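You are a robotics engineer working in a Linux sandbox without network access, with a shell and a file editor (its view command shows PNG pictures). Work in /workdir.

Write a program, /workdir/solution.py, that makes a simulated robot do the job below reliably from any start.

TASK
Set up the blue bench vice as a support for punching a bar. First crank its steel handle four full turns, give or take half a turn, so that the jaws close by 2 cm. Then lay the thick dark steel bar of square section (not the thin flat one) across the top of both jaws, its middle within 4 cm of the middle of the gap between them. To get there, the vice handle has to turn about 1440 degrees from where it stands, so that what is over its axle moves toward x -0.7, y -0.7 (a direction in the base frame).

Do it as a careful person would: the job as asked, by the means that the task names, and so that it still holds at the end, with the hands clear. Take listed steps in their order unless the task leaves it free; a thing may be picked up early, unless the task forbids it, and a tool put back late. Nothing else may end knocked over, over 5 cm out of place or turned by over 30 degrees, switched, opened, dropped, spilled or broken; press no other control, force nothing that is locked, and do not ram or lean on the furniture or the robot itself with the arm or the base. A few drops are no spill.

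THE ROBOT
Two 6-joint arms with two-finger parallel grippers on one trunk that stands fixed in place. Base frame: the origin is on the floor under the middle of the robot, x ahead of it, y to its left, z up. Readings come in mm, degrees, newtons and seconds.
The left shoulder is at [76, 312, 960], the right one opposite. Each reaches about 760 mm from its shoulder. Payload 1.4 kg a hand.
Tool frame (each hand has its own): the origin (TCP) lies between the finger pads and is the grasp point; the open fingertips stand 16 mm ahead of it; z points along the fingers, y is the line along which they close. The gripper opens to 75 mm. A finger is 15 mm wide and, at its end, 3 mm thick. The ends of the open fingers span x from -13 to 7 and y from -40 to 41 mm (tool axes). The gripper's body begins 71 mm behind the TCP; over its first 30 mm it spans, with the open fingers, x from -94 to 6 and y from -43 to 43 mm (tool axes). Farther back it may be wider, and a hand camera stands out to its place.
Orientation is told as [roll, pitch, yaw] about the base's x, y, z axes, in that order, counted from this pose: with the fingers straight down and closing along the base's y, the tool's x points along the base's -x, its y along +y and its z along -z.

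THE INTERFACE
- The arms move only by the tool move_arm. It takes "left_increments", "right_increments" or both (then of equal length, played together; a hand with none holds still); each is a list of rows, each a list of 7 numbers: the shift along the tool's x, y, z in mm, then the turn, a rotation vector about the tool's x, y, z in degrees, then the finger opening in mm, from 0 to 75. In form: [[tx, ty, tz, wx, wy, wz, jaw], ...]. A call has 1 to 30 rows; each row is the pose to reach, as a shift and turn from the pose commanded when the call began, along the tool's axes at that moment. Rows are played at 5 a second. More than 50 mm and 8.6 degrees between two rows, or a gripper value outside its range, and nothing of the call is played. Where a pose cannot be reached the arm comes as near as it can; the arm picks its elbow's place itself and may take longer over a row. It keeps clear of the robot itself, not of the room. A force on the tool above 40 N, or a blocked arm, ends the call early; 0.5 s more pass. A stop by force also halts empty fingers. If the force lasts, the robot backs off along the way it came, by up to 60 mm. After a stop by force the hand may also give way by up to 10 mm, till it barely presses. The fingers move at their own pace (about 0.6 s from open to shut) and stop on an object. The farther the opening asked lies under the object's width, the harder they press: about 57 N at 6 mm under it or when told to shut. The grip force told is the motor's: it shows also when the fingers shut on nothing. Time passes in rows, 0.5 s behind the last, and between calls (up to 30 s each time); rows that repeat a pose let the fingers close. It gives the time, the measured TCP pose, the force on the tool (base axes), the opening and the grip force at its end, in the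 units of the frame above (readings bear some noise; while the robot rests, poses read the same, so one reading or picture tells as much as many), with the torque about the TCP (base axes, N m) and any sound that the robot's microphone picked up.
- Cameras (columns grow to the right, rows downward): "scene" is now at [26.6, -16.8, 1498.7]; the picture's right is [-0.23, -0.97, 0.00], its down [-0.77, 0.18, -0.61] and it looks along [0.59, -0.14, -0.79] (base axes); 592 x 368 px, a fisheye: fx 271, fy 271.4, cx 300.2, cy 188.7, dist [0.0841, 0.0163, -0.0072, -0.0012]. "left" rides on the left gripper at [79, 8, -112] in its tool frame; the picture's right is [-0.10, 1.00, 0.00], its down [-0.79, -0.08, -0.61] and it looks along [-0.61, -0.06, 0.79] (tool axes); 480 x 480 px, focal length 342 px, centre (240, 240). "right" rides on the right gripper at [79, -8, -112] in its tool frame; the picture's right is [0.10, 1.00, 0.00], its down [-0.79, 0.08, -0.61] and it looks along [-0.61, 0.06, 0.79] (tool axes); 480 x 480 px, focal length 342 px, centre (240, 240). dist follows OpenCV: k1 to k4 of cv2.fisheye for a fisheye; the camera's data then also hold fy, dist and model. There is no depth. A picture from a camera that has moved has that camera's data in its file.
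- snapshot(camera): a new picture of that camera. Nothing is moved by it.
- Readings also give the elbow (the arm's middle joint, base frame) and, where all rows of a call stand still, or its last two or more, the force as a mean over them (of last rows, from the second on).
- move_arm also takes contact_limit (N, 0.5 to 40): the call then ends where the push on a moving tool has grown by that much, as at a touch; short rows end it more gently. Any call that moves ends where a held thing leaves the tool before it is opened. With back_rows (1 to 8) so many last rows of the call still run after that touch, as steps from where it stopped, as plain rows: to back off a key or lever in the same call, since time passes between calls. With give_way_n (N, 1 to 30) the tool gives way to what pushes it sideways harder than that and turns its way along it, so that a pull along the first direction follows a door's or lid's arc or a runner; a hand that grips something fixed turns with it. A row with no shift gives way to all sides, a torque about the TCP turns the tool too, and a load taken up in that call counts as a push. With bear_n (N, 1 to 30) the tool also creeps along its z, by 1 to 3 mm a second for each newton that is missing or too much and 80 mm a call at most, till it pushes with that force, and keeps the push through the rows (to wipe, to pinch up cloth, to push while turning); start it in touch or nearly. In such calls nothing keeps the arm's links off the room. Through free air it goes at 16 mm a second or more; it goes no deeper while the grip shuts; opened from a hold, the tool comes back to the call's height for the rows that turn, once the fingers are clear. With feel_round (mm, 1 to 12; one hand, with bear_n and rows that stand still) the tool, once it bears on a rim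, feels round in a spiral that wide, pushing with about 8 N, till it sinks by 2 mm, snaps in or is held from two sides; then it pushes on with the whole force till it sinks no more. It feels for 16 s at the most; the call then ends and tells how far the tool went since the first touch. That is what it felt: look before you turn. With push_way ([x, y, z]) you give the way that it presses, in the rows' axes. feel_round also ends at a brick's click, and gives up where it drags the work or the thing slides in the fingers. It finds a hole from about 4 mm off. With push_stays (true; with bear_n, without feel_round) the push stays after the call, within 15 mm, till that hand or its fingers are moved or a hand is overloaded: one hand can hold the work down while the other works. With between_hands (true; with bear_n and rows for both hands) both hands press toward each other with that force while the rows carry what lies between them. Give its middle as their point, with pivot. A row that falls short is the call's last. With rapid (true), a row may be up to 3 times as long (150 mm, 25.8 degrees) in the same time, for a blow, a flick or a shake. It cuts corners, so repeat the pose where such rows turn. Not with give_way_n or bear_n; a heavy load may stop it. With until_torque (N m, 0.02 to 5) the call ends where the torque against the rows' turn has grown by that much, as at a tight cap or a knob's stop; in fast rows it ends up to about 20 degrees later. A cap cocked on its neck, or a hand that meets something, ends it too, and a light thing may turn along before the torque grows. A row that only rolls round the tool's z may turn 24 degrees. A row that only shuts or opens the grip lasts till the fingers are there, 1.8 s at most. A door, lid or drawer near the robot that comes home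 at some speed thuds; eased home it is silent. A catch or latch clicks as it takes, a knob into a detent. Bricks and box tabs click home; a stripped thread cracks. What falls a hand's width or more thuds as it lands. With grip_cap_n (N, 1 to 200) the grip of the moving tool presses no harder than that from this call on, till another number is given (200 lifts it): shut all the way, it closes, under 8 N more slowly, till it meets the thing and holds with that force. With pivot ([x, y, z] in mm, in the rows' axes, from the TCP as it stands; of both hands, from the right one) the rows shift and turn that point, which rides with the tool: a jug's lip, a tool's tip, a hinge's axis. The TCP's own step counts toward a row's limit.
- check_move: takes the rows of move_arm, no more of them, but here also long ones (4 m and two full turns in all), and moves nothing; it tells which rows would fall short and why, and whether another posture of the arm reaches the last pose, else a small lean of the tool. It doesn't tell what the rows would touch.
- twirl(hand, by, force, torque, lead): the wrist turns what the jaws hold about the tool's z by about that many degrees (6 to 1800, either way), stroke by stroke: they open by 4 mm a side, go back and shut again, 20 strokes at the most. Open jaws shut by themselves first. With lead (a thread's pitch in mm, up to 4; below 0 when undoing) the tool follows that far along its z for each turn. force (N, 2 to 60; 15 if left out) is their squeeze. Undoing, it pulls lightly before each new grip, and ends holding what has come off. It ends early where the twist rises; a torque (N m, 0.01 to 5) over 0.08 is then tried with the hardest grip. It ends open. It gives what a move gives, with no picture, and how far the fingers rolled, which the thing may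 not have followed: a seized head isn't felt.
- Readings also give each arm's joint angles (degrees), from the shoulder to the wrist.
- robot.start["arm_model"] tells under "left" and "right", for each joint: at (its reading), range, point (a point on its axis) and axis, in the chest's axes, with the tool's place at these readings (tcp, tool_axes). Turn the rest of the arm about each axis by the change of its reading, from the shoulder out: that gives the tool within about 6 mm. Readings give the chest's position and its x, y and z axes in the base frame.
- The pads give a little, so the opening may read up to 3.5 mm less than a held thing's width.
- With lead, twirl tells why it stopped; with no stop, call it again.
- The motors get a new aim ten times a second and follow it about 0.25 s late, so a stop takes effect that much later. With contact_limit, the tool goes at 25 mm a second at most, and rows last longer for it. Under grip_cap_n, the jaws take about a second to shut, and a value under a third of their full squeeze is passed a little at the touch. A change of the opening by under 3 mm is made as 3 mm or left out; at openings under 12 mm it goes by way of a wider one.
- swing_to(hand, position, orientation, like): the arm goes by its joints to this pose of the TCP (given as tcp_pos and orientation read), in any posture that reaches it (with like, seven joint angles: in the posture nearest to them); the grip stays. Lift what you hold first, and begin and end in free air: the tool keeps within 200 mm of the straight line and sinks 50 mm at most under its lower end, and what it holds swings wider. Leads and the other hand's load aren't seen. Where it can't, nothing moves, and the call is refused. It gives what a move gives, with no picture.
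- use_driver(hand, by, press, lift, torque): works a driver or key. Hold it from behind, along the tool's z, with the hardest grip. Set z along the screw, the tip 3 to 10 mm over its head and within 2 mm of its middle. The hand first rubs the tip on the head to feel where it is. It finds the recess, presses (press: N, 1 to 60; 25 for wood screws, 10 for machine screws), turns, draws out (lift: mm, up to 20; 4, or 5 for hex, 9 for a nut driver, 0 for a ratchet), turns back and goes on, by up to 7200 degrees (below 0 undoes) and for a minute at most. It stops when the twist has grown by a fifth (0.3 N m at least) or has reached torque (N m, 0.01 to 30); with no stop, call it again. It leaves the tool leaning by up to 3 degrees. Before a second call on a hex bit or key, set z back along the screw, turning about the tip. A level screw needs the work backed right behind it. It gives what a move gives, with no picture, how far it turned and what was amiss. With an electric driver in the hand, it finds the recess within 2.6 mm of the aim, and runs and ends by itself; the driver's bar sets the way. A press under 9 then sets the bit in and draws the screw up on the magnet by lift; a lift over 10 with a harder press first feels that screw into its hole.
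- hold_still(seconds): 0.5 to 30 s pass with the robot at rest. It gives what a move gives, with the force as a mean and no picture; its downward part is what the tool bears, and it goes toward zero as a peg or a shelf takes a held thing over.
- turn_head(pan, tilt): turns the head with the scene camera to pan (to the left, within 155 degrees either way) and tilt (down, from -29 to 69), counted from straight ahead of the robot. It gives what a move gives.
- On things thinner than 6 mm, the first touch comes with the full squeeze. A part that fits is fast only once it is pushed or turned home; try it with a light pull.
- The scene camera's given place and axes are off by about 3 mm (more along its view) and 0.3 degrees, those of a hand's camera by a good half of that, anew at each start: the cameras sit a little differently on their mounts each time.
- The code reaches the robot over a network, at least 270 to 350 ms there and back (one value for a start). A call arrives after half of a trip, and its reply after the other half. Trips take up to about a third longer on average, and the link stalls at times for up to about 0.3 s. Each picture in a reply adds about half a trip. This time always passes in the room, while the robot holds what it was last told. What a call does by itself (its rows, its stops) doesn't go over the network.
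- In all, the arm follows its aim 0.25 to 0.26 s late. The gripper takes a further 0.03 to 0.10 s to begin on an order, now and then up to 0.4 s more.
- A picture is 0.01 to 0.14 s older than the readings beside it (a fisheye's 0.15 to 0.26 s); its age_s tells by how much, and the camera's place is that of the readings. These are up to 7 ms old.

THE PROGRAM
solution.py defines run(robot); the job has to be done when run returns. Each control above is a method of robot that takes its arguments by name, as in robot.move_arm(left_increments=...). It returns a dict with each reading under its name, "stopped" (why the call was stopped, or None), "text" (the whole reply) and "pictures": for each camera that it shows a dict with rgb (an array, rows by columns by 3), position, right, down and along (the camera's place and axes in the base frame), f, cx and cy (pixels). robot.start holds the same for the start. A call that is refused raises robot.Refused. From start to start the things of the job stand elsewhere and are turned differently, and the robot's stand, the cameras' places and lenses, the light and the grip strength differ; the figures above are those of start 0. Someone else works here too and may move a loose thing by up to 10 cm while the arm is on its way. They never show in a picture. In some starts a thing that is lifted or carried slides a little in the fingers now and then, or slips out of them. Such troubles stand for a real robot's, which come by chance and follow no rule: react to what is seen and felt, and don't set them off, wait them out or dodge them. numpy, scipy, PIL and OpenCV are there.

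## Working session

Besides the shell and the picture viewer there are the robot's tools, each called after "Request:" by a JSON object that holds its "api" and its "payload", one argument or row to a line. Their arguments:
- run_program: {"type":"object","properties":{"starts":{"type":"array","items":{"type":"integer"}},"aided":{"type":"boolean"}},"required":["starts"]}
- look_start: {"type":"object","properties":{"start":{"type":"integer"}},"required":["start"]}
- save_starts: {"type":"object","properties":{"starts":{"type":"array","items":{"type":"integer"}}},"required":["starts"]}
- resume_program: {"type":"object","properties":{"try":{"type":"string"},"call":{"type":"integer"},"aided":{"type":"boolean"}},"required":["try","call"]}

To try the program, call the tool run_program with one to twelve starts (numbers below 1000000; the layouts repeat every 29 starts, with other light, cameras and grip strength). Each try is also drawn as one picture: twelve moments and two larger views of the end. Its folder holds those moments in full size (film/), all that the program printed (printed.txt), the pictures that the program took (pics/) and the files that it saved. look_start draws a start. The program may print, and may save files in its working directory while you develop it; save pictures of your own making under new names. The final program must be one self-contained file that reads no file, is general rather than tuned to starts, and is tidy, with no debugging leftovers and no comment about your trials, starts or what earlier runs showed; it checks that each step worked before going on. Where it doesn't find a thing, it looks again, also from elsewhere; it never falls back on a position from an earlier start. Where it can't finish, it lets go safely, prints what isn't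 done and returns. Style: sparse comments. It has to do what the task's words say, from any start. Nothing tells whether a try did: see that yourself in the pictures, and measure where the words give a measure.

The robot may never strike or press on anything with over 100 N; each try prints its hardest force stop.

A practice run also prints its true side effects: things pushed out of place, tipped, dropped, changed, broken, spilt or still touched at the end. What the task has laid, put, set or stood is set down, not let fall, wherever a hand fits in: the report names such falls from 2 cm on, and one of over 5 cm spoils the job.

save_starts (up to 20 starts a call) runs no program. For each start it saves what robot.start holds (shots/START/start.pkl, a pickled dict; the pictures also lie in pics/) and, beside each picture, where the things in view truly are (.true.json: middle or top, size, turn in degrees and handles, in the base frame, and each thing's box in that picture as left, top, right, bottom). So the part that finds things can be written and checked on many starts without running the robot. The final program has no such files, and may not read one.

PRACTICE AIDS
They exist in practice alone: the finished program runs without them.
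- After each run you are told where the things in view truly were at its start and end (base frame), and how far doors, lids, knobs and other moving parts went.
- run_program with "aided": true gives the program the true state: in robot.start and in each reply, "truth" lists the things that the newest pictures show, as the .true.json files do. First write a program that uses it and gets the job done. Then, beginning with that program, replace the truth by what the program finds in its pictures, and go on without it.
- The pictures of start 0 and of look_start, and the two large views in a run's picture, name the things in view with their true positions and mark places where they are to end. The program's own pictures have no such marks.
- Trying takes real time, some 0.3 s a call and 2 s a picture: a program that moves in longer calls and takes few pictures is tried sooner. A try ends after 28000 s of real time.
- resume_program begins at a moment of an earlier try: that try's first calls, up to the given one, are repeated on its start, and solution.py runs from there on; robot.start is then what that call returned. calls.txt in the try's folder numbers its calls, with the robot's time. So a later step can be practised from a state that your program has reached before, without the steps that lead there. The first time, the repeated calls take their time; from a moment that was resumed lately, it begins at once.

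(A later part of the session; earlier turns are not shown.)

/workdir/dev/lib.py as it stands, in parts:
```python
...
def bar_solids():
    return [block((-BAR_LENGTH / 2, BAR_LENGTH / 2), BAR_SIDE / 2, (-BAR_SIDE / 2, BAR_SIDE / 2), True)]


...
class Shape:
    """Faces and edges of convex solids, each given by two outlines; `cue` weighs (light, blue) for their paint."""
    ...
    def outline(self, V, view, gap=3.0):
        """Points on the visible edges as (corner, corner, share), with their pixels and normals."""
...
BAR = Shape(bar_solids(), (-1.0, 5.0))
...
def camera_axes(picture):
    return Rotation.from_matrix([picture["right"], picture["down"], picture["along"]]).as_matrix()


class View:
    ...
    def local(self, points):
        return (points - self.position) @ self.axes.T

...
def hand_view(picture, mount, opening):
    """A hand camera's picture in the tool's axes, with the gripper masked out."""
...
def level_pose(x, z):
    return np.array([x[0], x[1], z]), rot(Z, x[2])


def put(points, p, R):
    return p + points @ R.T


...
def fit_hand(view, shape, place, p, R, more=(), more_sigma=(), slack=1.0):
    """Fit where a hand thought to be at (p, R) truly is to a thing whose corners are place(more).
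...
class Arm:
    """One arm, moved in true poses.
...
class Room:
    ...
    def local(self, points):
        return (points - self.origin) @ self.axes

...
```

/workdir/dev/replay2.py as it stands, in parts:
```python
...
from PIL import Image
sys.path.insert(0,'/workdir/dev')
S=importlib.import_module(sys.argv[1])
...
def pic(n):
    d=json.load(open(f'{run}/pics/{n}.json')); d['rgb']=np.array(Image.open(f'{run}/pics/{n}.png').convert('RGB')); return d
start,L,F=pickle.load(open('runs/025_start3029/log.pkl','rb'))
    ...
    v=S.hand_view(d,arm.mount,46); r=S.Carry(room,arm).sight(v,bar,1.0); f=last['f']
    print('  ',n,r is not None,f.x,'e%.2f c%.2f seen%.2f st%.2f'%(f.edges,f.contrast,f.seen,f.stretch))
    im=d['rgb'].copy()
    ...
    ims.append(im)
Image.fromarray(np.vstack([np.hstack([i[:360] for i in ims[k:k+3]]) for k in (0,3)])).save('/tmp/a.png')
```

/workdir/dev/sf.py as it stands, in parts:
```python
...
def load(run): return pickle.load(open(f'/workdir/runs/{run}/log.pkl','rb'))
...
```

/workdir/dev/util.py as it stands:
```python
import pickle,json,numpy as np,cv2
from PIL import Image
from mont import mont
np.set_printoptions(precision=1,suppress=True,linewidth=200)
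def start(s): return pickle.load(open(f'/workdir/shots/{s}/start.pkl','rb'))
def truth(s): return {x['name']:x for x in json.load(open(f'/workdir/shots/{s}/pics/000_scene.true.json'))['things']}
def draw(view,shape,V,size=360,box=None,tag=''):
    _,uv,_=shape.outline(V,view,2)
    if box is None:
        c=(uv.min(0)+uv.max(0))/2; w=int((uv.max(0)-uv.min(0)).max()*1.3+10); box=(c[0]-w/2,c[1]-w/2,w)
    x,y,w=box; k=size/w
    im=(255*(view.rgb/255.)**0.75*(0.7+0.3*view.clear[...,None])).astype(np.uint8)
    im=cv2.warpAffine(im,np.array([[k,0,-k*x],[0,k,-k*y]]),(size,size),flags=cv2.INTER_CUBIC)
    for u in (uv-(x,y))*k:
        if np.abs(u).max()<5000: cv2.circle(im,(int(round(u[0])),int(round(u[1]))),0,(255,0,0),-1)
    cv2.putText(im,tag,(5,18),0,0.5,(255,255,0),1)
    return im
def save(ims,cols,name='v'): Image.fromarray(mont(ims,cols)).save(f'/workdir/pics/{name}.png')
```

```bash
cd /workdir && cat src/40_arm.py src/90_run.py src/50_crank.py
```

```text
def between(a, b, step=40.0, swing=7.0):
    """Poses from just after a up to b, along the straight way."""
    w = rotvec(b[1] @ a[1].T)
    n = int(max(np.linalg.norm(b[0] - a[0]) / step, np.linalg.norm(w) / swing)) + 1
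    return [(a[0] + (b[0] - a[0]) * k / n, turned(w * k / n) @ a[1]) for k in range(1, n + 1)]


def strain(margin):
    """The cost of standing `margin` degrees from a joint's limit."""
    return np.where(margin < 4, np.inf, short_of(margin, 18, 5))


class Arm:
    """One arm, moved in true poses.

    `shift` and `twist` are what its readings are off by. `sag`, `droop` and the give under `load`
    are added to the command to make up for the soft joints. `held` is the bar's pose in the hand.
    """

    def __init__(self, robot, side):
        self.robot, self.side, self.kin = robot, side, Kinematics(robot.start, side)
        self.jaw, self.held, self.load = 75.0, None, 0.0
        self.forget()
        self.note(robot.start)
        self.aim = self.p, self.R
        picture = robot.start["pictures"][side]
        self.mount = camera_axes(picture) @ self.R, self.R.T @ (picture["position"] - self.p)

    def forget(self):
        self.shift, self.twist, self.sag, self.droop = np.zeros(3), np.eye(3), np.zeros(3), np.zeros(3)

    def adopt(self, fit):
        self.twist, self.shift = turned(fit.x[:3]) @ self.twist, self.shift + fit.x[3:6]

    def note(self, reply):
        self.p, self.R = np.array(reply[self.side + "_tcp_pos"], float), tool_axes(reply, self.side)
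        self.q = np.array(reply[self.side + "_joint angles"], float)
        self.opening = reply[self.side + "_opening"]

    @property
    def pose(self):
        return self.p + self.shift, self.twist @ self.R

    def as_read(self, p, R):
        return p - self.shift, self.twist.T @ R

    def reach(self, p, R):
        return self.kin.inverse(*self.as_read(p, R))

    def command(self, p, R):
        return self.kin.leading(p + self.sag, turned(self.droop) @ R, self.load * Z)

    def send(self, aims):
        """Play commanded poses; tells whether the arm got through them without being stopped."""
        for first in range(0, len(aims), 30):
            part, (p0, R0) = [self.kin.nearest(*aim) for aim in aims[first:first + 30]], self.aim
            rows = [np.r_[R0.T @ (p - p0), rotvec(R0.T @ R), self.jaw].tolist() for p, R in part]
            try:
                reply = self.robot.move_arm(**{self.side + "_increments": rows})
            except self.robot.Refused as refusal:
                raise Trouble("a move was refused: %s" % refusal) from refusal
            self.note(reply)
            self.aim = part[-1]
            if reply["stopped"] or "out of reach" in reply["text"]:
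                self.aim = self.command(self.p, self.R)
                return not reply["stopped"]
        return True

    def follow(self, poses, step=25.0):
        aims = [self.aim]
        for pose in poses:
            aims += between(aims[-1], self.command(*self.as_read(*pose)), step)
        return self.send(aims[1:])

    def settle(self, p, R, step=15.0, tries=4):
        """Go to a pose and take out what the soft joints leave over; tells whether it got near."""
        for tries_left in reversed(range(tries)):
            if not self.follow([(p, R)], step):
                return False
            miss, tilt = p - self.pose[0], rotvec(R @ self.pose[1].T)
            if not tries_left or (np.linalg.norm(miss) < 3 and np.linalg.norm(tilt) < 2):
                return np.linalg.norm(miss) < 18
            self.sag, self.droop = (self.sag + 0.8 * miss).clip(-35, 35), (self.droop + 0.7 * tilt).clip(-8, 8)

    def swing(self, route, room=None):
        """Go straight through joint angles in free air, slowly with a load or where the room is tight."""
        if np.linalg.norm(self.aim[0] - self.command(self.p, self.R)[0]) > 25:
            self.aim = self.command(self.p, self.R)
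        way = np.concatenate([np.linspace(a, b, int(abs(b - a).max() * 3) + 2) for a, b in zip([self.q] + route, route)])
        space = room.clearance(self, way) if room else np.full(len(way), np.inf)
        steps = np.interp(space * (self.held is None), (25, 80), (11, 40))
        poses = [self.command(p, R) for p, R in zip(*self.kin.forward(way)[:2])]
        aims = [self.aim]
        for pose, following, step in zip(poses, poses[1:], steps):
            if len(between(aims[-1], following, step, 1.2 + step / 7)) > 1:
                aims += between(aims[-1], pose, step)
        return self.send(aims[1:] + between(aims[-1], poses[-1], steps[-1]))

    def grip(self, jaw):
        self.jaw = jaw
        return self.send([self.aim] * 2)

    def look(self):
        picture = self.robot.snapshot(camera=self.side)["pictures"][self.side]
        return hand_view(picture, self.mount, self.opening)

    def lens(self):
        """A stand-in for a hand picture, for planning what the camera will see."""
        return hand_view(self.robot.start["pictures"][self.side], self.mount, self.jaw)

    def parked(self, out):
        """Joint angles with the hand drawn in high, `out` degrees to its own side."""
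        aside = rot(Z, out * np.sign(self.kin.base[1]))
        return self.kin.inverse(self.kin.base * [1, 1, 0] + aside @ [210, 0, 1070], aside @ rot(Y, -25) @ DOWN)[0]

    def balls(self, jaw):
        """Spheres in the tool's axes that cover what the hand holds, its fingertips and its body, in that order."""
        y = jaw / 2
        balls = [] if self.held is None else [(*put(x * X, *self.held), BAR_SIDE / 2 + 2) for x in (-64, -32, 0, 32, 64)]
        balls += [(x, s * (y + out), z, r) for x, out, z, r in ((-1, 1, 9, 7), (-12, 3, -20, 14)) for s in (-1, 1)]
        balls += [(x, s * (y + 9), -55, 15) for s in (-1, 1) for x in (-70, -8)]
        balls += [(x, y, -78, 17) for x in (-80, -44, -8) for y in (-30, 0, 30)]
        balls += [(-44, 0, -120, 34), (-44, 0, -166, 42), (40, 0, -125, 12), (88, self.mount[1][1], -124, 27)]
        return np.array(balls, float)


class Room:
    """The vice's place and state, where the bar lies, and the ways of the arms round them."""

    def __init__(self, x, y, yaw):
        self.yaw, self.travel, self.angle, self.bar = yaw, 0.0, 0.0, None
        self.origin, self.axes = level_pose((x, y, yaw), BENCH_Z + AXLE_HEIGHT)

    def world(self, local):
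        return put(np.asarray(local, float), self.origin, self.axes)

    def local(self, points):
        return (points - self.origin) @ self.axes

    def vice(self, state=()):
        return self.world(corners(vice_solids(*state if len(state) else (self.travel, self.angle))))

    def boxes(self):
        """What the arms keep out of, in the vice's axes."""
        far, floor = 2000, -AXLE_HEIGHT
        wide, high = abs(rot(X, self.angle) @ Y)[1:] * 73 + 12
        return np.array([
            [(BENCH_EDGE, -far, -far), (far, far, floor)],
            [(self.travel, -50, floor), (130, 50, JAW_TOP)],
            [(95, -36, floor), (184, 36, 40)],
            [(81, -75, floor), (209, 75, floor + 12)],
            [(self.travel - 35, -wide, -high), (self.travel - 10, wide, high)],
            # Round the working space the hands stay high.
            [(100, 130, floor), (far, far, 40)],
            [(380, -far, floor), (far, far, 10)],
            [(-far, 28, -far), (-345, far, 175)],
            [(-far, 60, -far), (-298, far, 125)]], float)

    def clearance(self, arm, q, jaw=None, skip=0):
        """The least space round the arm at arrays of joint angles.

        With `skip`, the hand is at work: that many of its balls and the lying bar are left out.
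        """
        p, R, joints, _ = arm.kin.forward(q)
        p, R = p + arm.shift, arm.twist @ R
        balls = arm.balls(arm.opening if jaw is None else jaw)[skip:]
        hand = p[..., None, :] + balls[:, :3] @ np.swapaxes(R, -1, -2)
        forearm = joints[..., 3:4, :] + np.array([[0], [0.3], [0.6]]) * (joints[..., 2:3, :] - joints[..., 3:4, :])
        points = self.local(np.concatenate([hand, forearm], -2))
        shoulder = arm.kin.base * [1, 1, 0] + np.minimum(points[..., 2:] + self.origin[2], 960) * Z
        distance = np.linalg.norm(self.world(points) - shoulder, axis=-1) - 92
        distance[..., -3:] = np.inf
        for low, high in self.boxes():
            distance = np.minimum(distance, np.linalg.norm(points - points.clip(low, high), axis=-1))
        if self.bar is not None and not skip:
            beside = abs((self.world(points) - self.bar[:3]) @ rot(Z, self.bar[3])) - BAR.corners.max(0)
            distance = np.minimum(distance, np.linalg.norm(beside.clip(0), axis=-1))
        space = (distance - np.r_[balls[:, 3], 42, 42, 42]).min(-1)
        # A carried bar stays over the bench.
        return space if arm.held is None else np.minimum(space, self.local(p)[..., 0] - BENCH_EDGE + 45)

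    def cramp(self, arm, q, cost, wanted, **options):
        """The costs with a share added where the arm has less space than wanted."""
        cost, possible = cost.copy(), np.isfinite(cost)
        if possible.any():
            space = self.clearance(arm, q[possible], **options)
            cost[possible] += np.where(space < 0.2 * wanted, np.inf, short_of(space, wanted, 0.3 * wanted))
        return cost

    def route(self, arm, goal):
        """Joint angles that lead to the goal with room to spare, by raised stops where needed."""
        def raised(q):
            p, R = arm.kin.forward(q)[:2]
            out = unit((p - arm.kin.base) * [1, 1, 0])
            rise, back, tilt = grid((0, 50, 100, 150, 220), (0, 60), (0, -15, 15, 35))
            stops, margin = arm.kin.inverse(p + np.outer(rise, Z) - np.outer(back, out), rot(np.cross(Z, out), tilt) @ R)
            return [[]] + [[stop] for stop in stops[(margin > 8) & (rise + back > 0)]]

        def leg(a, b):
            key = a.tobytes() + b.tobytes()
            if key not in legs:
                way = np.linspace(a, b, 16)
                steps = np.linalg.norm(np.diff(arm.kin.forward(way)[0], axis=0), axis=1)
                gone, space = np.r_[0, np.cumsum(steps)], self.clearance(arm, way, jaw)
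                wanted = np.minimum(np.minimum(space[0] + 0.3 * gone, space[-1] + 0.3 * (gone[-1] - gone)), 40)
                lack = np.maximum(wanted, least) - space
                legs[key] = gone[-1] + 2 * abs(b - a).max() + 40 + 60 * max(lack.max() - 2, 0)
            return legs[key]

        legs, jaw = {}, max(arm.jaw, arm.opening)
        least = min(30, *self.clearance(arm, np.array([arm.q, goal]), jaw))
        routes = [a + b + [goal] for a, b in product(raised(arm.q), raised(goal))]
        return min(routes, key=lambda route: sum(leg(a, b) for a, b in zip([arm.q] + route, route)))

    def go(self, arm, p, R):
        q, margin = arm.reach(p, R)
        if margin < -2:
            raise Trouble("a pose is out of the %s arm's reach" % arm.side)
        for _ in range(3):
            if not arm.swing(self.route(arm, q), self):
                break
            if np.linalg.norm(arm.pose[0] - p) < 25:
                return
        raise Trouble("the %s arm was stopped on its way" % arm.side)

    def viewpoints(self, arm, R, marks, extra, distances=(190, 230, 270)):
        """A few poses, best first, with hand axes among R from which the camera sees the marks.

        extra(p, R, sight line) gives further costs.
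        """
        lens = arm.lens()
        u, v, distance = grid((120, 180, 240, 300, 360), (100, 160), distances)
        rays = lens.rays(np.c_[u, v]) @ lens.axes
        rays /= np.linalg.norm(rays, axis=1)[:, None]
        R, k = np.repeat(R, len(rays), 0), np.tile(np.arange(len(rays)), len(R))
        p = marks.mean(0) - apply(R, lens.position + rays[k] * distance[k, None])
        q, margin = arm.reach(p, R)
        clear = blur(np.pad(lens.clear, 40), 14)
        u, v = (lens.project(lens.local((marks - p[:, None]) @ R)) + 40).clip(0, len(clear) - 1).astype(int).T
        cost = 20 * (1 - clear[v, u].mean(0)) + strain(margin) + extra(p, R, apply(R, rays[k]))
        best = np.argsort(cost)[:1500]
        p, R, cost = p[best], R[best], self.cramp(arm, q[best], cost[best], 45, jaw=arm.jaw)
        camera, poses = p + R @ lens.position, []
        while len(poses) < 4 and np.isfinite(cost.min()):
            k = cost.argmin()
            poses.append((p[k], R[k]))
            cost[np.linalg.norm(camera - camera[k], axis=1) < 35] = np.inf
        return poses

    def sight(self, arm, view, slack, doubt=0.3, least_seen=0.33):
        """Fit the hand's place, the jaw's travel and the handle's angle to a hand picture."""
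        fit = fit_hand(view, VICE, self.vice, *arm.pose, (self.travel, self.angle), (doubt, 200), slack)
        fit = fit.retried(np.outer(np.arange(-80, 91, 20), np.eye(8)[7]))
        if doubt > 1:
            moves = np.eye(8)[6], np.r_[0, 0, 0, self.axes[:, 0], 1, 0]
            fit = fit.retried([far * move for move in moves for far in (-15, -10, -5, -2.5, 2.5, 5, 10, 15)])
        if fit.edges < 0.55 or fit.seen < least_seen or fit.contrast < 0.08:
            return None
        arm.adopt(fit)
        return fit




# ---- the job ----

class Job:
    def __init__(self, robot):
        self.robot, self.room = robot, None
        self.arms = [Arm(robot, side) for side in ("left", "right")]

    def park(self, arm, out=60.0):
        arm.forget()
        goal = arm.parked(out)
        if abs(goal - arm.q).max() < 8:
            return
        for _ in range(3):
            risen = np.r_[arm.q[0], goal[1:-1], arm.q[-1]]
            if arm.swing(self.room.route(arm, goal) if self.room else [risen, goal], self.room):
                return
            p, R = arm.pose
            arm.follow([(p + 40 * Z - 30 * R[:, 2], R)])

    def views(self, first):
        """Pictures of the bench from the head, then from the hands."""
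        for out, pan, tilt in np.roll([(60, 0, 55), (60, -20, 60), (80, 20, 50), (40, 0, 45)], -first, 0).tolist():
            for arm in self.arms:
                self.park(arm, out)
            self.robot.turn_head(pan=pan, tilt=tilt)
            yield self.robot.snapshot(camera="scene")["pictures"]["scene"]
        for arm in self.arms:
            for out in (10, -30):
                self.park(arm, out)
                yield self.robot.snapshot(camera=arm.side)["pictures"][arm.side]
            self.park(arm)

    def search(self, find, what, first=0):
        for picture in self.views(first):
            found = find(overhead(picture))
            if found is not None:
                for arm in self.arms:
                    self.park(arm)
                return found
        raise Trouble("%s isn't to be seen" % what)

    def crank(self):
        crank = None
        for attempt in range(3):
            try:
                if crank is None or crank.first is None:
                    self.room = Room(*self.search(find_vice, "the vice", attempt).x)
                    crank = Crank(self.room, self.arms)
                return crank.turn(360 * TURNS)
            except Trouble as trouble:
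                if attempt == 2:
                    raise
                print("Trying again:", trouble)
                for arm in self.arms:
                    self.park(arm)

    def lay_bar(self):
        room, chance, failures = self.room, np.random.default_rng(0), 0
        for moves_left in range(10, -1, -1):
            room.bar = bar = self.search(lambda view: find_bar(view, room), "the bar", failures // 2)
            if is_laid(room, bar):
                return
            if not moves_left:
                raise Trouble("the bar doesn't lie across the middle of the jaws")
            carry = None
            try:
                arm, *move = plan_move(room, self.arms, bar, lambda n: failures * chance.random(n))
                carry = Carry(room, arm)
                if carry.move(bar, *move):
                    return self.park(arm)
            except Trouble as trouble:
                print("Trying again:", trouble)
                failures += 1
                if carry:
                    carry.give_up()


def run(robot):
    job = Job(robot)
    undone = "the handle isn't cranked and the bar isn't laid"
    try:
        job.crank()
        undone = "the bar isn't laid"
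        job.lay_bar()
        print("Done: the jaws are closed by %d turns and the bar lies across them." % TURNS)
    except (Trouble, robot.Refused) as trouble:
        print("Not done: %s (%s)." % (undone, trouble))
        for arm in job.arms:
            with suppress(Trouble, robot.Refused):
                if arm.held is not None:
                    Carry(job.room, arm).give_up()
                job.park(arm)
# ---- the handle ----

CRANK_RADIUS = 54.0
FINGER_LAG = 10.0
CRANK_POINT = np.array([-2.0, 0.0, 8.0])
FINGER_FORWARD = np.c_[-Z, Y, X] @ rot(Y, -15)


def degrees_off(a, b):
    return np.degrees(np.arccos((a @ b).clip(-1, 1)))


def handle_angle(fit):
    """The angle at which a fitted vice's handle shows, by edges on its outline and the hub's colour inside it."""
    def blueness(uv):
        return sample(view.tone, uv[sample(view.clear, uv) > 0.99])[:, 1]

    def score(angle):
        V = view.local(fit.place(np.r_[fit.x[:7], angle]))[:len(HANDLE.corners)]
        (corner, _, _), uv, normal = HANDLE.outline(V, view, 2.0)
        uv, normal = uv[corner >= len(hub)], normal[corner >= len(hub)]
        clear = sample(view.clear, uv) > 0.99
        on, off = (np.exp(-0.5 * ((blueness(p) - np.median(steel)) / 0.12) ** 2)
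                   for p in HANDLE.patches(V, view, uv, normal))
        if min(len(on), len(off), clear.sum()) < 8:
            return 0.0
        across, along = (np.linalg.norm(sample(view.tone, uv + step) - sample(view.tone, uv - step), axis=1)
                         for step in (normal, normal[:, ::-1] * [1, -1]))
        edges = across / (across + 0.15) - along / (along + 0.15)
        return (edges[clear].mean() + 0.5 * (on.mean() - off.mean())) * np.sqrt(clear.mean())

    view = fit.view
    hub = view.local(fit.place(fit.x))[:2 * ROD_SIDES]
    steel = blueness(view.project((hub + hub.mean(0)) / 2))
    if len(steel) < 4:
        return None
    best, angle = max((score(angle), angle) for angle in range(0, 180, 3))
    return angle if best > 0.3 else None


def crank_stance(room, arms):
    """The arm and hand axes that can circle the axle with the shut fingers most nearly along it."""
    pitch, yaw, roll = grid(np.arange(0, 41, 2.5), range(-45, 46, 5), range(-180, 180, 15))
    R = room.axes @ rot(Z, yaw) @ rot(Y, pitch) @ rot(X, roll) @ FINGER_FORWARD
    slant = degrees_off(R @ FINGER_FORWARD[0], room.axes[:, 0])
    depth, phase = np.c_[grid((-10, TURNS * LEAD + 5), range(0, 360, 45)), [(-40, -40), (100, 170)]]
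    ring = room.world(np.outer(ROD_X + depth, X) + rot(X, phase) @ Y * (CRANK_RADIUS + 10))
    options = []
    for arm in arms:
        q, margin = arm.reach(ring - (R @ CRANK_POINT)[:, None], R[:, None])
        camera_low = short_of(R[:, 2] @ arm.mount[1], 50, 50)
        cost = (slant / 12) ** 2 + short_of(-slant, -20, 4) + strain(margin.min(1)) + camera_low
        best = np.argsort(cost)[:300]
        space = room.clearance(arm, q[best][:, depth < 0], 0, skip=4).min(1)
        cost = cost[best] + np.where(space < 5, np.inf, short_of(space, 30, 10))
        options.append((cost.min(), arm, R[best[cost.argmin()]]))
    cost, arm, R = min(options, key=lambda option: option[0])
    if np.isinf(cost):
        raise Trouble("neither arm can reach round the vice's handle")
    return arm, R


class Crank:
    """Turns the T-handle by pushing one of its ends round with the shut fingertips."""

    def __init__(self, room, arms):
        self.room, self.first = room, None
        self.arm, self.R = crank_stance(room, arms)

    def at(self, depth, phase, radius=CRANK_RADIUS):
        """The pose with the fingertips `depth` beyond the rod's middle, `phase` round from its left."""
        point = rot(X, phase) @ [ROD_X + self.room.travel + depth, radius, 0]
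        return self.room.world(point) - self.R @ CRANK_POINT, self.R

    def marks(self, jaws):
        """The handle's ends and the corners of the jaws' tops that lie at these x."""
        room = self.room
        ends = rot(X, room.angle + np.array([0, 180])) @ [ROD_X + room.travel, 75, 0]
        return room.world(np.r_[ends, [(room.travel, 0, -20)], grid(jaws, (-48, 48), (JAW_TOP,)).T])

    def gauge(self):
        """The jaw's travel and the handle's angle, seen aslant from above."""
        def extra(p, R, line):
            return (((degrees_off(line, room.axes[:, 0]) - 58) / 8) ** 2 + short_of(degrees_off(line, Z), 130, 8)
                    + (degrees_off(R[..., 2], self.R[:, 2]) / 40) ** 2 + (degrees_off(R[..., 0], self.R[:, 0]) / 40) ** 2)

        room, arm, seen = self.room, self.arm, []
        pitch, yaw, roll = grid(range(0, 51, 10), range(-30, 31, 15), range(-45, 46, 15))
        R = room.axes @ rot(Z, yaw) @ rot(Y, pitch) @ room.axes.T @ self.R @ rot(Z, roll)
        for pose in room.viewpoints(arm, R, self.marks((room.travel + 18, room.travel + MOVING_FACE, 108)), extra):
            room.go(arm, *pose)
            fit = room.sight(arm, arm.look(), 1.0, doubt=8.0)
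            angle = fit and handle_angle(fit)
            if angle is None:
                continue
            for travel, other in seen:
                if abs(fit.x[6] - travel) < 1.0 and abs(wrap(angle - other, 180)) < 8:
                    return (travel + fit.x[6]) / 2, angle
            seen.append((fit.x[6], angle))
        if not seen:
            raise Trouble("the hand camera doesn't make out the vice and its handle")
        travels, angles = np.transpose(seen)
        return np.median(travels), min(angles, key=lambda angle: abs(wrap(angles - angle, 180)).sum())

    def engage(self, way):
        """Put the fingertips into the handle's sweep behind one of its ends; gives that end's phase."""
        room, arm = self.room, self.arm
        phase = 135 + wrap(room.angle - way * 45 - 135, 180)
        near = self.at(-35, phase)[0]
        for pose in room.viewpoints(arm, self.R[None], self.marks((room.travel + 18,)),
                                    lambda p, R, line: (np.linalg.norm(p - near, axis=1) / 70) ** 2, (170, 200, 230)):
            room.go(arm, *pose)
            if room.sight(arm, arm.look(), 0.7):
                break
        room.go(arm, *self.at(-50, phase))
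        arm.settle(*self.at(-35, phase))
        arm.follow([self.at(2, phase)], 10)
        return phase + way * 45

    def push(self, by):
        """Push the handle on by that many degrees; tells whether the fingers bore on it all the way."""
        room, arm, axes, way = self.room, self.arm, self.room.axes, np.sign(by)
        end, start, sag = self.engage(way), room.angle, arm.sag.copy()
        phase, goal = end - way * 45, end + by - way * FINGER_LAG
        give = arm.kin.give(arm.reach(*self.at(0, 0, 0))[0])[0]
        stiffness = 2 / np.trace((axes.T @ give @ axes)[1:, 1:])
        force, stalls, slack, firm = np.array([0.0, 1.0, 2.0 * way]), 0, 0, True
        while firm and way * (goal - phase) > 4:
            target = phase + way * min(30, abs(goal - phase))
            phases = np.linspace(phase, target, 4)[1:]
            free = arm.follow([arm.kin.leading(*self.at(3, step), axes @ rot(X, step) @ force) for step in phases], 40)
            p, R = arm.pose
            tip = room.local(p + R @ CRANK_POINT)
            reached = target + wrap(heading(tip[1:]) - target)
            miss = np.array([ROD_X + room.travel + 3 - tip[0], CRANK_RADIUS - np.hypot(*tip[1:]),
                             np.radians(target - reached) * CRANK_RADIUS])
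            force[1:] = (force[1:] + 0.5 * stiffness * miss[1:]).clip(-9, 9)
            arm.sag = (arm.sag + axes @ rot(X, reached) @ (miss * [0.4, 0.15, 0.15])).clip(sag - 15, sag + 15)
            stalls = stalls + 1 if way * (reached - phase) < 0.25 * abs(target - phase) else 0
            slack = slack + 1 if way * force[2] < 0.5 else 0
            firm = free and stalls <= 3 and slack <= 3 and abs(miss[0]) < 14 and abs(miss[1]) < 22
            phase = reached
            angle = start + way * max(way * (phase - end) + FINGER_LAG, 0)
            room.travel, room.angle = room.travel + (angle - room.angle) * LEAD / 360, angle
            TRACE(room, miss, force)
        arm.sag = sag
        arm.follow([self.at(0, phase - way * 15), self.at(-32, phase - way * 15), self.at(-55, 130, 50)], 12)
        return firm

    def count(self, firm):
        """Set the counted turn right by what the camera shows; gives the turn since the first look."""
        room = self.room
        travel, angle = self.gauge()
        if self.first is None:
            self.first = room.travel, room.angle = travel, angle
        first_travel, first_angle = self.first
        room.angle += wrap(angle - room.angle, 180)
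        lost = room.angle - first_angle - (travel - first_travel) * 360 / LEAD
        if abs(lost) > (135 if firm else 90):
            room.angle -= 180 * round(lost / 180)
        room.travel = first_travel + (room.angle - first_angle) * LEAD / 360
        return room.angle - first_angle

    def turn(self, by):
        """Turn the handle until the count and the jaw's travel both show that many degrees."""
        self.arm.jaw = 0.0
        done = self.count(False)
        for _ in range(6):
            if abs(by - done) < 25:
                return
            done = self.count(self.push(by - done))
        if abs(by - done) > 120:
            raise Trouble("the handle has turned %.0f of %.0f degrees" % (done, by))
```

```bash
cd /workdir && cat dev/build.sh dev/final.sh; ls dev; ls runs/031_start5036 runs/031_start5036/pics | head -80; cat runs/031_start5036/printed.txt
```

```text
#!/bin/bash
cd /workdir; cat src/[0-8]*.py > dev/lib.py; cat dev/lib.py ${1:-src/90_run.py} dev/harness.py > solution.py
#!/bin/bash
cd /workdir; cat src/*.py | grep -v '^ *\(TRACE2\?\|SHOW\)(' > solution.py
python -c "import solution" && grep -c '' solution.py && ! grep -n 'TRACE\|SHOW\|truth\|open(' solution.py
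P.json
armlib.py
ba0.py
ba1.py
ba2.py
build.sh
calls.py
cam0.pkl
cases.pkl
collect_handle.py
collect_ring.py
exp1.py
exp2.py
exp3.py
exp4.py
exp5.py
faults.py
faults2.py
final.sh
final_v1.py
final_v2.py
final_v3.py
final_v4.py
final_v5.py
grip.py
handle_feats.pkl
handle_feats2.pkl
handle_scores.pkl
handle_set.pkl
harness.py
kin.py
lib.py
libv4.py
mk_handle_set.py
model0.py
mont.py
reach.py
replay.py
replay2.py
score.py
sf.py
showlog.py
sumup.py
t_S.py
t_cab.py
t_dbg.py
t_feas.py
t_geo.py
t_hand.py
t_handle.py
t_handle2.py
t_handle3.py
t_handle4.py
t_handle5.py
t_handle6.py
t_handle7.py
t_handle8.py
t_head.py
t_hold.py
t_kin.py
t_lag.py
t_lag2.py
t_plan.py
t_shift.py
t_short.py
t_st.py
t_stats.py
t_stiff.py
t_stop.py
t_vice.py
tab.py
util.py
views.py
vis.py
ws.py
z.py
runs/031_start5036:
calls.txt
film
film.png
pics
printed.txt
solution.py

runs/031_start5036/pics:
000_left.json
000_left.png
000_right.json
000_right.png
000_scene.json
000_scene.png
005_scene.json
005_scene.png
008_left.json
008_left.png
011_left.json
011_left.png
014_left.json
014_left.png
088_left.json
088_left.png
091_left.json
091_left.png
095_scene.json
095_scene.png
098_left.json
098_left.png
100_left.json
100_left.png
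103_left.json
103_left.png
110_scene.json
110_scene.png
112_left.json
112_left.png
115_left.json
115_left.png
119_left.json
119_left.png
126_scene.json
126_scene.png
128_left.json
128_left.png
131_left.json
131_left.png
133_left.json
133_left.png
140_scene.json
140_scene.png
142_left.json
142_left.png
145_left.json
145_left.png
147_left.json
147_left.png
155_scene.json
155_scene.png
159_left.json
159_left.png
162_left.json
162_left.png
164_left.json
164_left.png
172_scene.json
172_scene.png
176_left.json
176_left.png
179_left.json
179_left.png
181_left.json
181_left.png
188_scene.json
188_scene.png
192_left.json
192_left.png
194_left.json
Trying again: the bar is no longer where it was seen
Trying again: the bar is no longer under the hand
Trying again: the bar is no longer where it was seen
Trying again: the bar is no longer where it was seen
Trying again: the bar is no longer where it was seen
Trying again: the bar is no longer where it was seen
Trying again: the bar is no longer where it was seen
Trying again: the bar is no longer where it was seen
Trying again: the bar is no longer where it was seen
Trying again: the bar is no longer where it was seen
Not done: the bar isn't laid (the bar doesn't lie across the middle of the jaws).
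```

```bash
cd /workdir && cat dev/harness.py dev/t_stats.py dev/t_hand.py; ls runs/*/log.pkl | wc -l; ls runs/*/log.pkl | tail -60 | tr '\n' ' '; nproc
```

```text
import pickle
np.set_printoptions(precision=1, suppress=True, linewidth=200)
LOG=[]; TRUTH={}; FITS=[]; OUT=open('trace.txt','w'); STATE={}
def say(*a): print('[%d]'%STATE.get('n',0),*a,file=OUT); OUT.flush()
class Proxy:
    def __init__(self,robot): self._r=robot; self.start=robot.start; self.Refused=robot.Refused; self.n=0
    def __getattr__(self,name):
        def call(**kw):
            r=getattr(self._r,name)(**kw); self.n+=1; STATE['n']=self.n
            for t in r.get('truth',[]): TRUTH[t['name']]=t
            LOG.append((name,kw,r))
            extra=[l for l in r['text'].split('\n') if not l.startswith(('time','left_','right_','chest','head pan','taken','left joints allow','right joints allow','stops so'))]
            if extra: print('NOTE call',self.n,' | '.join(extra)[:200]); say('NOTE',' | '.join(extra)[:300])
            return r
        return call
def now():
    b=TRUTH.get('square steel bar')
    return [TRUTH[k]['now'] for k in ('vice handle','vice jaw') if k in TRUTH]+([b['centre'],b['yaw'],b['tilt']] if b else [])
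MISS=[]
def TRACE(c,miss,force): MISS.append(np.r_[c.angle,miss,force[1:],(now() or [0])[0]])
TRACE2=say
def wrapm(cls,name,after):
    f=getattr(cls,name)
    def g(self,*a,**k):
        r=f(self,*a,**k); after(self,r,*a,**k); return r
    setattr(cls,name,g)
def SHOW(tag,fit):
    if fit is None: say(tag,'NONE'); return
    say(tag,'#%d'%len(FITS),fit.x,'e%.2f c%.2f s%.2f sc%.2f'%(fit.edges,fit.contrast,fit.seen,fit.score),now())
    v=fit.view; FITS.append((tag,len(LOG),v.rgb,v.axes,v.position,v.f,v.centre,v.clear>0.5,v.local(fit.place(fit.x)),fit.shape is VICE))
_retried=Fit.retried
def retried(s,c): STATE['fit']=_retried(s,c); return STATE['fit']
Fit.retried=retried
wrapm(Room,'sight',lambda s,r,*a,**k:SHOW('vice' if r else 'vice REJECTED',STATE['fit']))
_fv=find_vice
def find_vice(v): r=_fv(v); SHOW('head vice',r); return r
_pm=plan_move
def plan_move(room,*a):
    r=_pm(room,*a); say('plan',r[0].side,'hold',r[2][0],'lean %.0f'%np.degrees(np.arcsin(r[2][1][0,2])),'q',*r[0].reach(*r[1]),'to',room.local(r[3][0][0][:3]),'%.0f'%(r[3][0][0][3]-room.yaw)); return r
wrapm(Crank,'__init__',lambda s,r,*a:say('stance',s.arm.side,100*s.room.axes.T@s.R@FINGER_FORWARD[0],100*s.room.axes.T@s.R@X))
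wrapm(Arm,'settle',lambda s,r,p,R,*a,**k:say('settle',r,'miss',p-s.pose[0],rotvec(R@s.pose[1].T),'sag',s.sag,s.droop,'err',s.shift,rotvec(s.twist)))
wrapm(Arm,'grip',lambda s,r,j:say('grip',j,s.opening,s.pose[0]))
def pushed(s,r,*a):
    M=np.array(MISS[2:] or [np.zeros(7)]); say('push',r,'n',len(MISS),'angle %.0f'%s.room.angle,'miss min',M[:,1:4].min(0),'max',M[:,1:4].max(0),'force',M[:,4:6].min(0),M[:,4:6].max(0),now())
    if not r: say('\n',np.array(MISS[-6:]))
    LOG.append(('miss',None,list(MISS))); MISS.clear()
wrapm(Crank,'push',pushed)
_run=run
def run(robot):
    try: _run(Proxy(robot))
    finally: pickle.dump((robot.start,LOG,FITS),open('log.pkl','wb'))
import glob,re,sys,numpy as np
np.set_printoptions(precision=2,suppress=True,linewidth=200)
G={}
for pat in sys.argv[1:]:
  for r in sorted(glob.glob('/workdir/runs/'+pat)):
    k=0; fault=False; laid=False
    for l in open(r+'/trace.txt'):
        if 'FAULT moved' in l: fault=True
        if ' plan ' in l: k=0; laid=False; bad=fault; fault=False
        if ' down ' in l: laid=True
        m=re.search(r'\] (bar|hold|vice|head vice) #\d+ \[([^\]]*)\] e(\S+) c(\S+) s(\S+)',l)
        if not m: continue
        x=np.array(m[2].split(),float); tag=m[1]
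        if tag=='bar':
            tag='bar inspect' if laid else 'bar %d'%min(k,1); k+=1
            if bad: tag='bad '+tag
        G.setdefault(tag,[]).append([np.linalg.norm(x[:3]),np.linalg.norm(x[3:6]),*map(float,m.groups()[2:])])
for t,A in sorted(G.items()):
    A=np.array(A); print(t,len(A),'\n turn',np.percentile(A[:,0],[50,95,100]),'shift',np.percentile(A[:,1],[50,95,100]),'edges',np.percentile(A[:,2],[0,5,50]),'contr',np.percentile(A[:,3],[0,5,50]),'seen',np.percentile(A[:,4],[0,5,50]))
from lib import *
from util import *
import time
D={}
for run in ['004','005']:
    for tag,cam,r in pickle.load(open(f'/workdir/runs/{run}_start0/log.pkl','rb')):
        if cam!='scene' and tag not in('fingers2',): D[tag]=(r,cam,0)
for s,c in [(10,'right'),(14,'right'),(27,'left'),(39,'right'),(5,'left'),(9,'left'),(19,'left')]:
    D['s%d'%s]=(start(s),c,s)
ims=[]
for k,(r,c,s) in D.items():
    d=start(s); R0=tool_axes(d,c); p0=d['pictures'][c]
    mount=camera_axes(p0)@R0,R0.T@(p0['position']-d[c+'_tcp_pos'])
    pic=r['pictures'][c]; R=camera_axes(pic).T@mount[0]; p=pic['position']-R@mount[1]
    v=hand_view(pic,mount,0 if k=='shut' else 75)
    h=truth(s)['vice handle']; o=np.array(h['pivot']); F=rot(Z,heading(h['axis']))
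    t0=time.time()
    f=fit_hand(v,VICE,lambda m:put(corners(vice_solids(*m)),o,F),p,R,(0,0),(2,3))
    print(k,f.x,'tool',R.T@f.x[:3],R.T@f.x[3:6],'edges %.2f contrast %.2f seen %.2f score %.2f  %.1fs'%(f.edges,f.contrast,f.seen,f.score,time.time()-t0))
    ims.append(draw(v,VICE,f.V,320,(0,0,480),k))
save(ims,5)
84
runs/011_start33/log.pkl runs/011_start35/log.pkl runs/011_start37/log.pkl runs/011_start38/log.pkl runs/011_start39/log.pkl runs/011_start40/log.pkl runs/011_start42/log.pkl runs/011_start43/log.pkl runs/011_start48/log.pkl runs/011_start52/log.pkl runs/011_start56/log.pkl runs/012_start48/log.pkl runs/013_start60/log.pkl runs/013_start62/log.pkl runs/013_start64/log.pkl runs/013_start66/log.pkl runs/013_start67/log.pkl runs/013_start68/log.pkl runs/013_start69/log.pkl runs/013_start71/log.pkl runs/013_start72/log.pkl runs/013_start77/log.pkl runs/013_start83/log.pkl runs/013_start85/log.pkl runs/014_start64/log.pkl runs/014_start72/log.pkl runs/015_start58/log.pkl runs/015_start59/log.pkl runs/015_start61/log.pkl runs/015_start63/log.pkl runs/015_start65/log.pkl runs/015_start70/log.pkl runs/015_start73/log.pkl runs/015_start74/log.pkl runs/015_start75/log.pkl runs/015_start76/log.pkl runs/016_start61/log.pkl runs/016_start65/log.pkl runs/016_start73/log.pkl runs/018_start68/log.pkl runs/018_start85/log.pkl runs/018_start86/log.pkl runs/020_start2004/log.pkl runs/022_start2004/log.pkl runs/022_start72/log.pkl runs/022_start77/log.pkl runs/024_start3030/log.pkl runs/025_start10/log.pkl runs/025_start3029/log.pkl runs/025_start3030/log.pkl runs/025_start3032/log.pkl runs/025_start3043/log.pkl runs/025_start68/log.pkl runs/025_start72/log.pkl runs/025_start85/log.pkl runs/030_start4003/log.pkl runs/030_start4009/log.pkl runs/030_start4016/log.pkl runs/030_start4017/log.pkl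 runs/030_start4029/log.pkl 2
```

```bash
cd /workdir && python dev/replay2.py final_v5 18
```

```text
095_scene [667.9  -1.3 771.  -51.2]
   098_left False [  6.  -14.   -1.4  -6.4  -3.2   5.4 670.8   0.2 -55. ] e0.45 c0.88 seen0.88 st4.61
   100_left False [ -3.3  -9.3  -6.3  -7.2 -22.6   2.6 671.1   8.8 -49.8] e0.43 c0.42 seen0.73 st4.62
   103_left False [ -3.3  -7.3  -5.7 -12.3 -17.1   3.7 673.4   6.3 -51.7] e0.41 c0.82 seen1.00 st4.00
110_scene [668.   -1.3 771.  -51.2]
   112_left False [  5.8 -13.6  -1.3  -6.4  -2.1   5.  670.8  -0.4 -54.9] e0.43 c0.31 seen0.90 st4.48
   115_left False [ -0.4   7.5  -0.8  -4.3 -18.3   7.2 669.9   6.9 -55.3] e0.36 c0.96 seen0.67 st3.56
   119_left False [-13.9  -3.3  -5.3 -17.9 -10.3  18.3 675.9   3.3 -45.8] e0.28 c0.79 seen0.97 st5.70
126_scene [667.9  -1.9 771.  -51.4]
   128_left False [  5.5 -12.8  -0.8  -4.4  -3.4   5.3 669.8  -0.4 -54.6] e0.42 c0.33 seen0.89 st4.17
   131_left False [ -1.9   7.6  -0.7  -8.2 -13.   10.3 671.5   3.9 -54.3] e0.32 c1.02 seen0.74 st3.33
   133_left False [ -5.2  -3.   -5.9 -16.8 -14.6  20.8 675.3   4.6 -50.8] e0.39 c0.85 seen1.00 st4.47
140_scene [667.9  -1.9 771.  -51.5]
   142_left False [  4.9 -13.7  -0.9  -5.4  -2.3   4.4 670.3  -0.8 -54.9] e0.42 c0.72 seen0.88 st4.34
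   145_left False [ -4.9  -9.   -6.6  -4.7 -22.1   2.  670.    8.  -49.4] e0.42 c0.46 seen0.73 st4.64
   147_left False [ -2.3  -7.9  -5.8 -12.4 -18.2   2.8 673.4   6.2 -52.2] e0.43 c0.77 seen1.00 st4.13
155_scene [668.   -1.4 771.  -51.1]
   159_left False [  5.4 -12.3  -0.8  -6.   -0.4   3.1 670.7  -1.2 -54.5] e0.41 c1.14 seen1.00 st4.03
```

```bash
cd /workdir && cat > dev/replay3.py <<'EOF'
import sys,json,pickle,glob,os,numpy as np,cv2,importlib,time
from PIL import Image
sys.path.insert(0,'/workdir/dev')
S=importlib.import_module('final_v5')
np.set_printoptions(precision=1,suppress=True,linewidth=200)
run='runs/031_start5036'
def pic(n):
    d=json.load(open(f'{run}/pics/{n}.json')); d['rgb']=np.array(Image.open(f'{run}/pics/{n}.png').convert('RGB')); return d
start,L,F=pickle.load(open('runs/025_start3029/log.pkl','rb'))
class Rb: pass
rb=Rb(); rb.start=start
arms={s:S.Arm(rb,s) for s in ('left','right')}
bar=np.array([667.9,-1.3,771,-51.2])
ims=[]
for n in ['100_left','103_left','115_left','119_left','131_left','133_left']:
    d=pic(n)
    arm=arms[n[4:]]; R=S.camera_axes(d).T@arm.mount[0]; arm.R=R; arm.p=np.array(d['position'])-R@arm.mount[1]
    v=S.hand_view(d,arm.mount,46)
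    place=lambda x:S.put(S.BAR.corners,*S.level_pose(x,bar[2]))
    im=d['rgb'].copy()
    for cue,col in (((-1,5),(0,255,0)),((0,0),(255,0,255)),((-1,0),(0,0,255))):
        sh=S.Shape(S.bar_solids(),cue)
        f=S.fit_hand(v,sh,place,*arm.pose,bar[[0,1,3]],(6,6,4),1.0)
        print('  ',n,cue,f.x,'e%.2f c%.2f seen%.2f st%.2f'%(f.edges,f.contrast,f.seen,f.stretch))
        for u in f.shape.outline(v.local(f.place(f.x)),v,11)[1]: cv2.circle(im,tuple(int(x) for x in u),1,col,-1)
    ims.append(im)
Image.fromarray(np.vstack([np.hstack([i[:360] for i in ims[k:k+3]]) for k in (0,3)])).save('/tmp/a.png')
EOF
python dev/replay3.py
```

```text
   100_left (-1, 5) [ -4.9  -8.9  -6.5  -4.5 -21.9   2.  669.9   8.4 -49.3] e0.43 c0.45 seen0.73 st4.59
   100_left (0, 0) [ -1.    0.5   1.4   1.5   3.9   7.9 667.3  -3.1 -51.8] e0.89 c0.00 seen0.94 st1.17
   100_left (-1, 0) [ -1.    0.5   1.4   1.5   3.9   7.9 667.3  -3.1 -51.8] e0.89 c0.43 seen0.94 st1.17
   103_left (-1, 5) [ -3.2  -7.2  -5.6 -13.3 -17.2   4.7 673.8   6.3 -51.8] e0.40 c0.87 seen1.00 st4.05
   103_left (0, 0) [ -0.9   0.6   1.7   0.3   4.2   8.5 667.8  -3.2 -51.7] e0.91 c0.00 seen0.87 st1.25
   103_left (-1, 0) [ -0.9   0.6   1.7   0.3   4.2   8.5 667.8  -3.2 -51.7] e0.91 c0.48 seen0.87 st1.25
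   115_left (-1, 5) [ -1.2   1.2  -5.7   1.6 -17.7  -6.8 667.2   6.6 -48.8] e0.29 c1.29 seen0.76 st3.07
   115_left (0, 0) [ -0.9   0.5   1.3   1.2   3.3   7.5 667.4  -2.8 -51.9] e0.88 c0.00 seen0.92 st1.08
   115_left (-1, 0) [ -0.9   0.5   1.2   1.2   3.3   7.5 667.4  -2.8 -51.9] e0.88 c0.40 seen0.92 st1.08
   119_left (-1, 5) [-13.9  -3.5  -5.4 -18.1 -10.1  18.1 675.9   3.2 -45.7] e0.28 c0.83 seen0.98 st5.72
   119_left (0, 0) [  0.7  -1.6   0.8  -0.3   2.    5.2 668.   -2.2 -52.1] e0.78 c0.00 seen0.90 st0.88
   119_left (-1, 0) [  0.7  -1.6   0.8  -0.3   2.    5.2 668.   -2.2 -52.1] e0.78 c0.27 seen0.90 st0.88
   131_left (-1, 5) [ -1.7   7.   -0.6  -8.7 -12.9   9.2 671.8   4.4 -54.2] e0.32 c1.01 seen0.75 st3.19
   131_left (0, 0) [ -1.    0.5   1.3   1.2   3.3   7.9 667.4  -2.8 -51.9] e0.88 c0.00 seen0.94 st1.12
   131_left (-1, 0) [ -1.    0.5   1.3   1.2   3.3   7.9 667.4  -2.8 -51.9] e0.88 c0.44 seen0.94 st1.12
   133_left (-1, 5) [ -2.8  -4.1  -5.8  -7.  -23.4  12.4 671.    9.1 -53.6] e0.38 c0.78 seen0.89 st4.19
   133_left (0, 0) [ -0.9   0.6   1.7   0.6   4.2   8.7 667.6  -3.2 -51.6] e0.90 c0.00 seen0.87 st1.27
   133_left (-1, 0) [ -0.9   0.6   1.7   0.6   4.2   8.7 667.6  -3.2 -51.6] e0.90 c0.47 seen0.87 st1.27
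```

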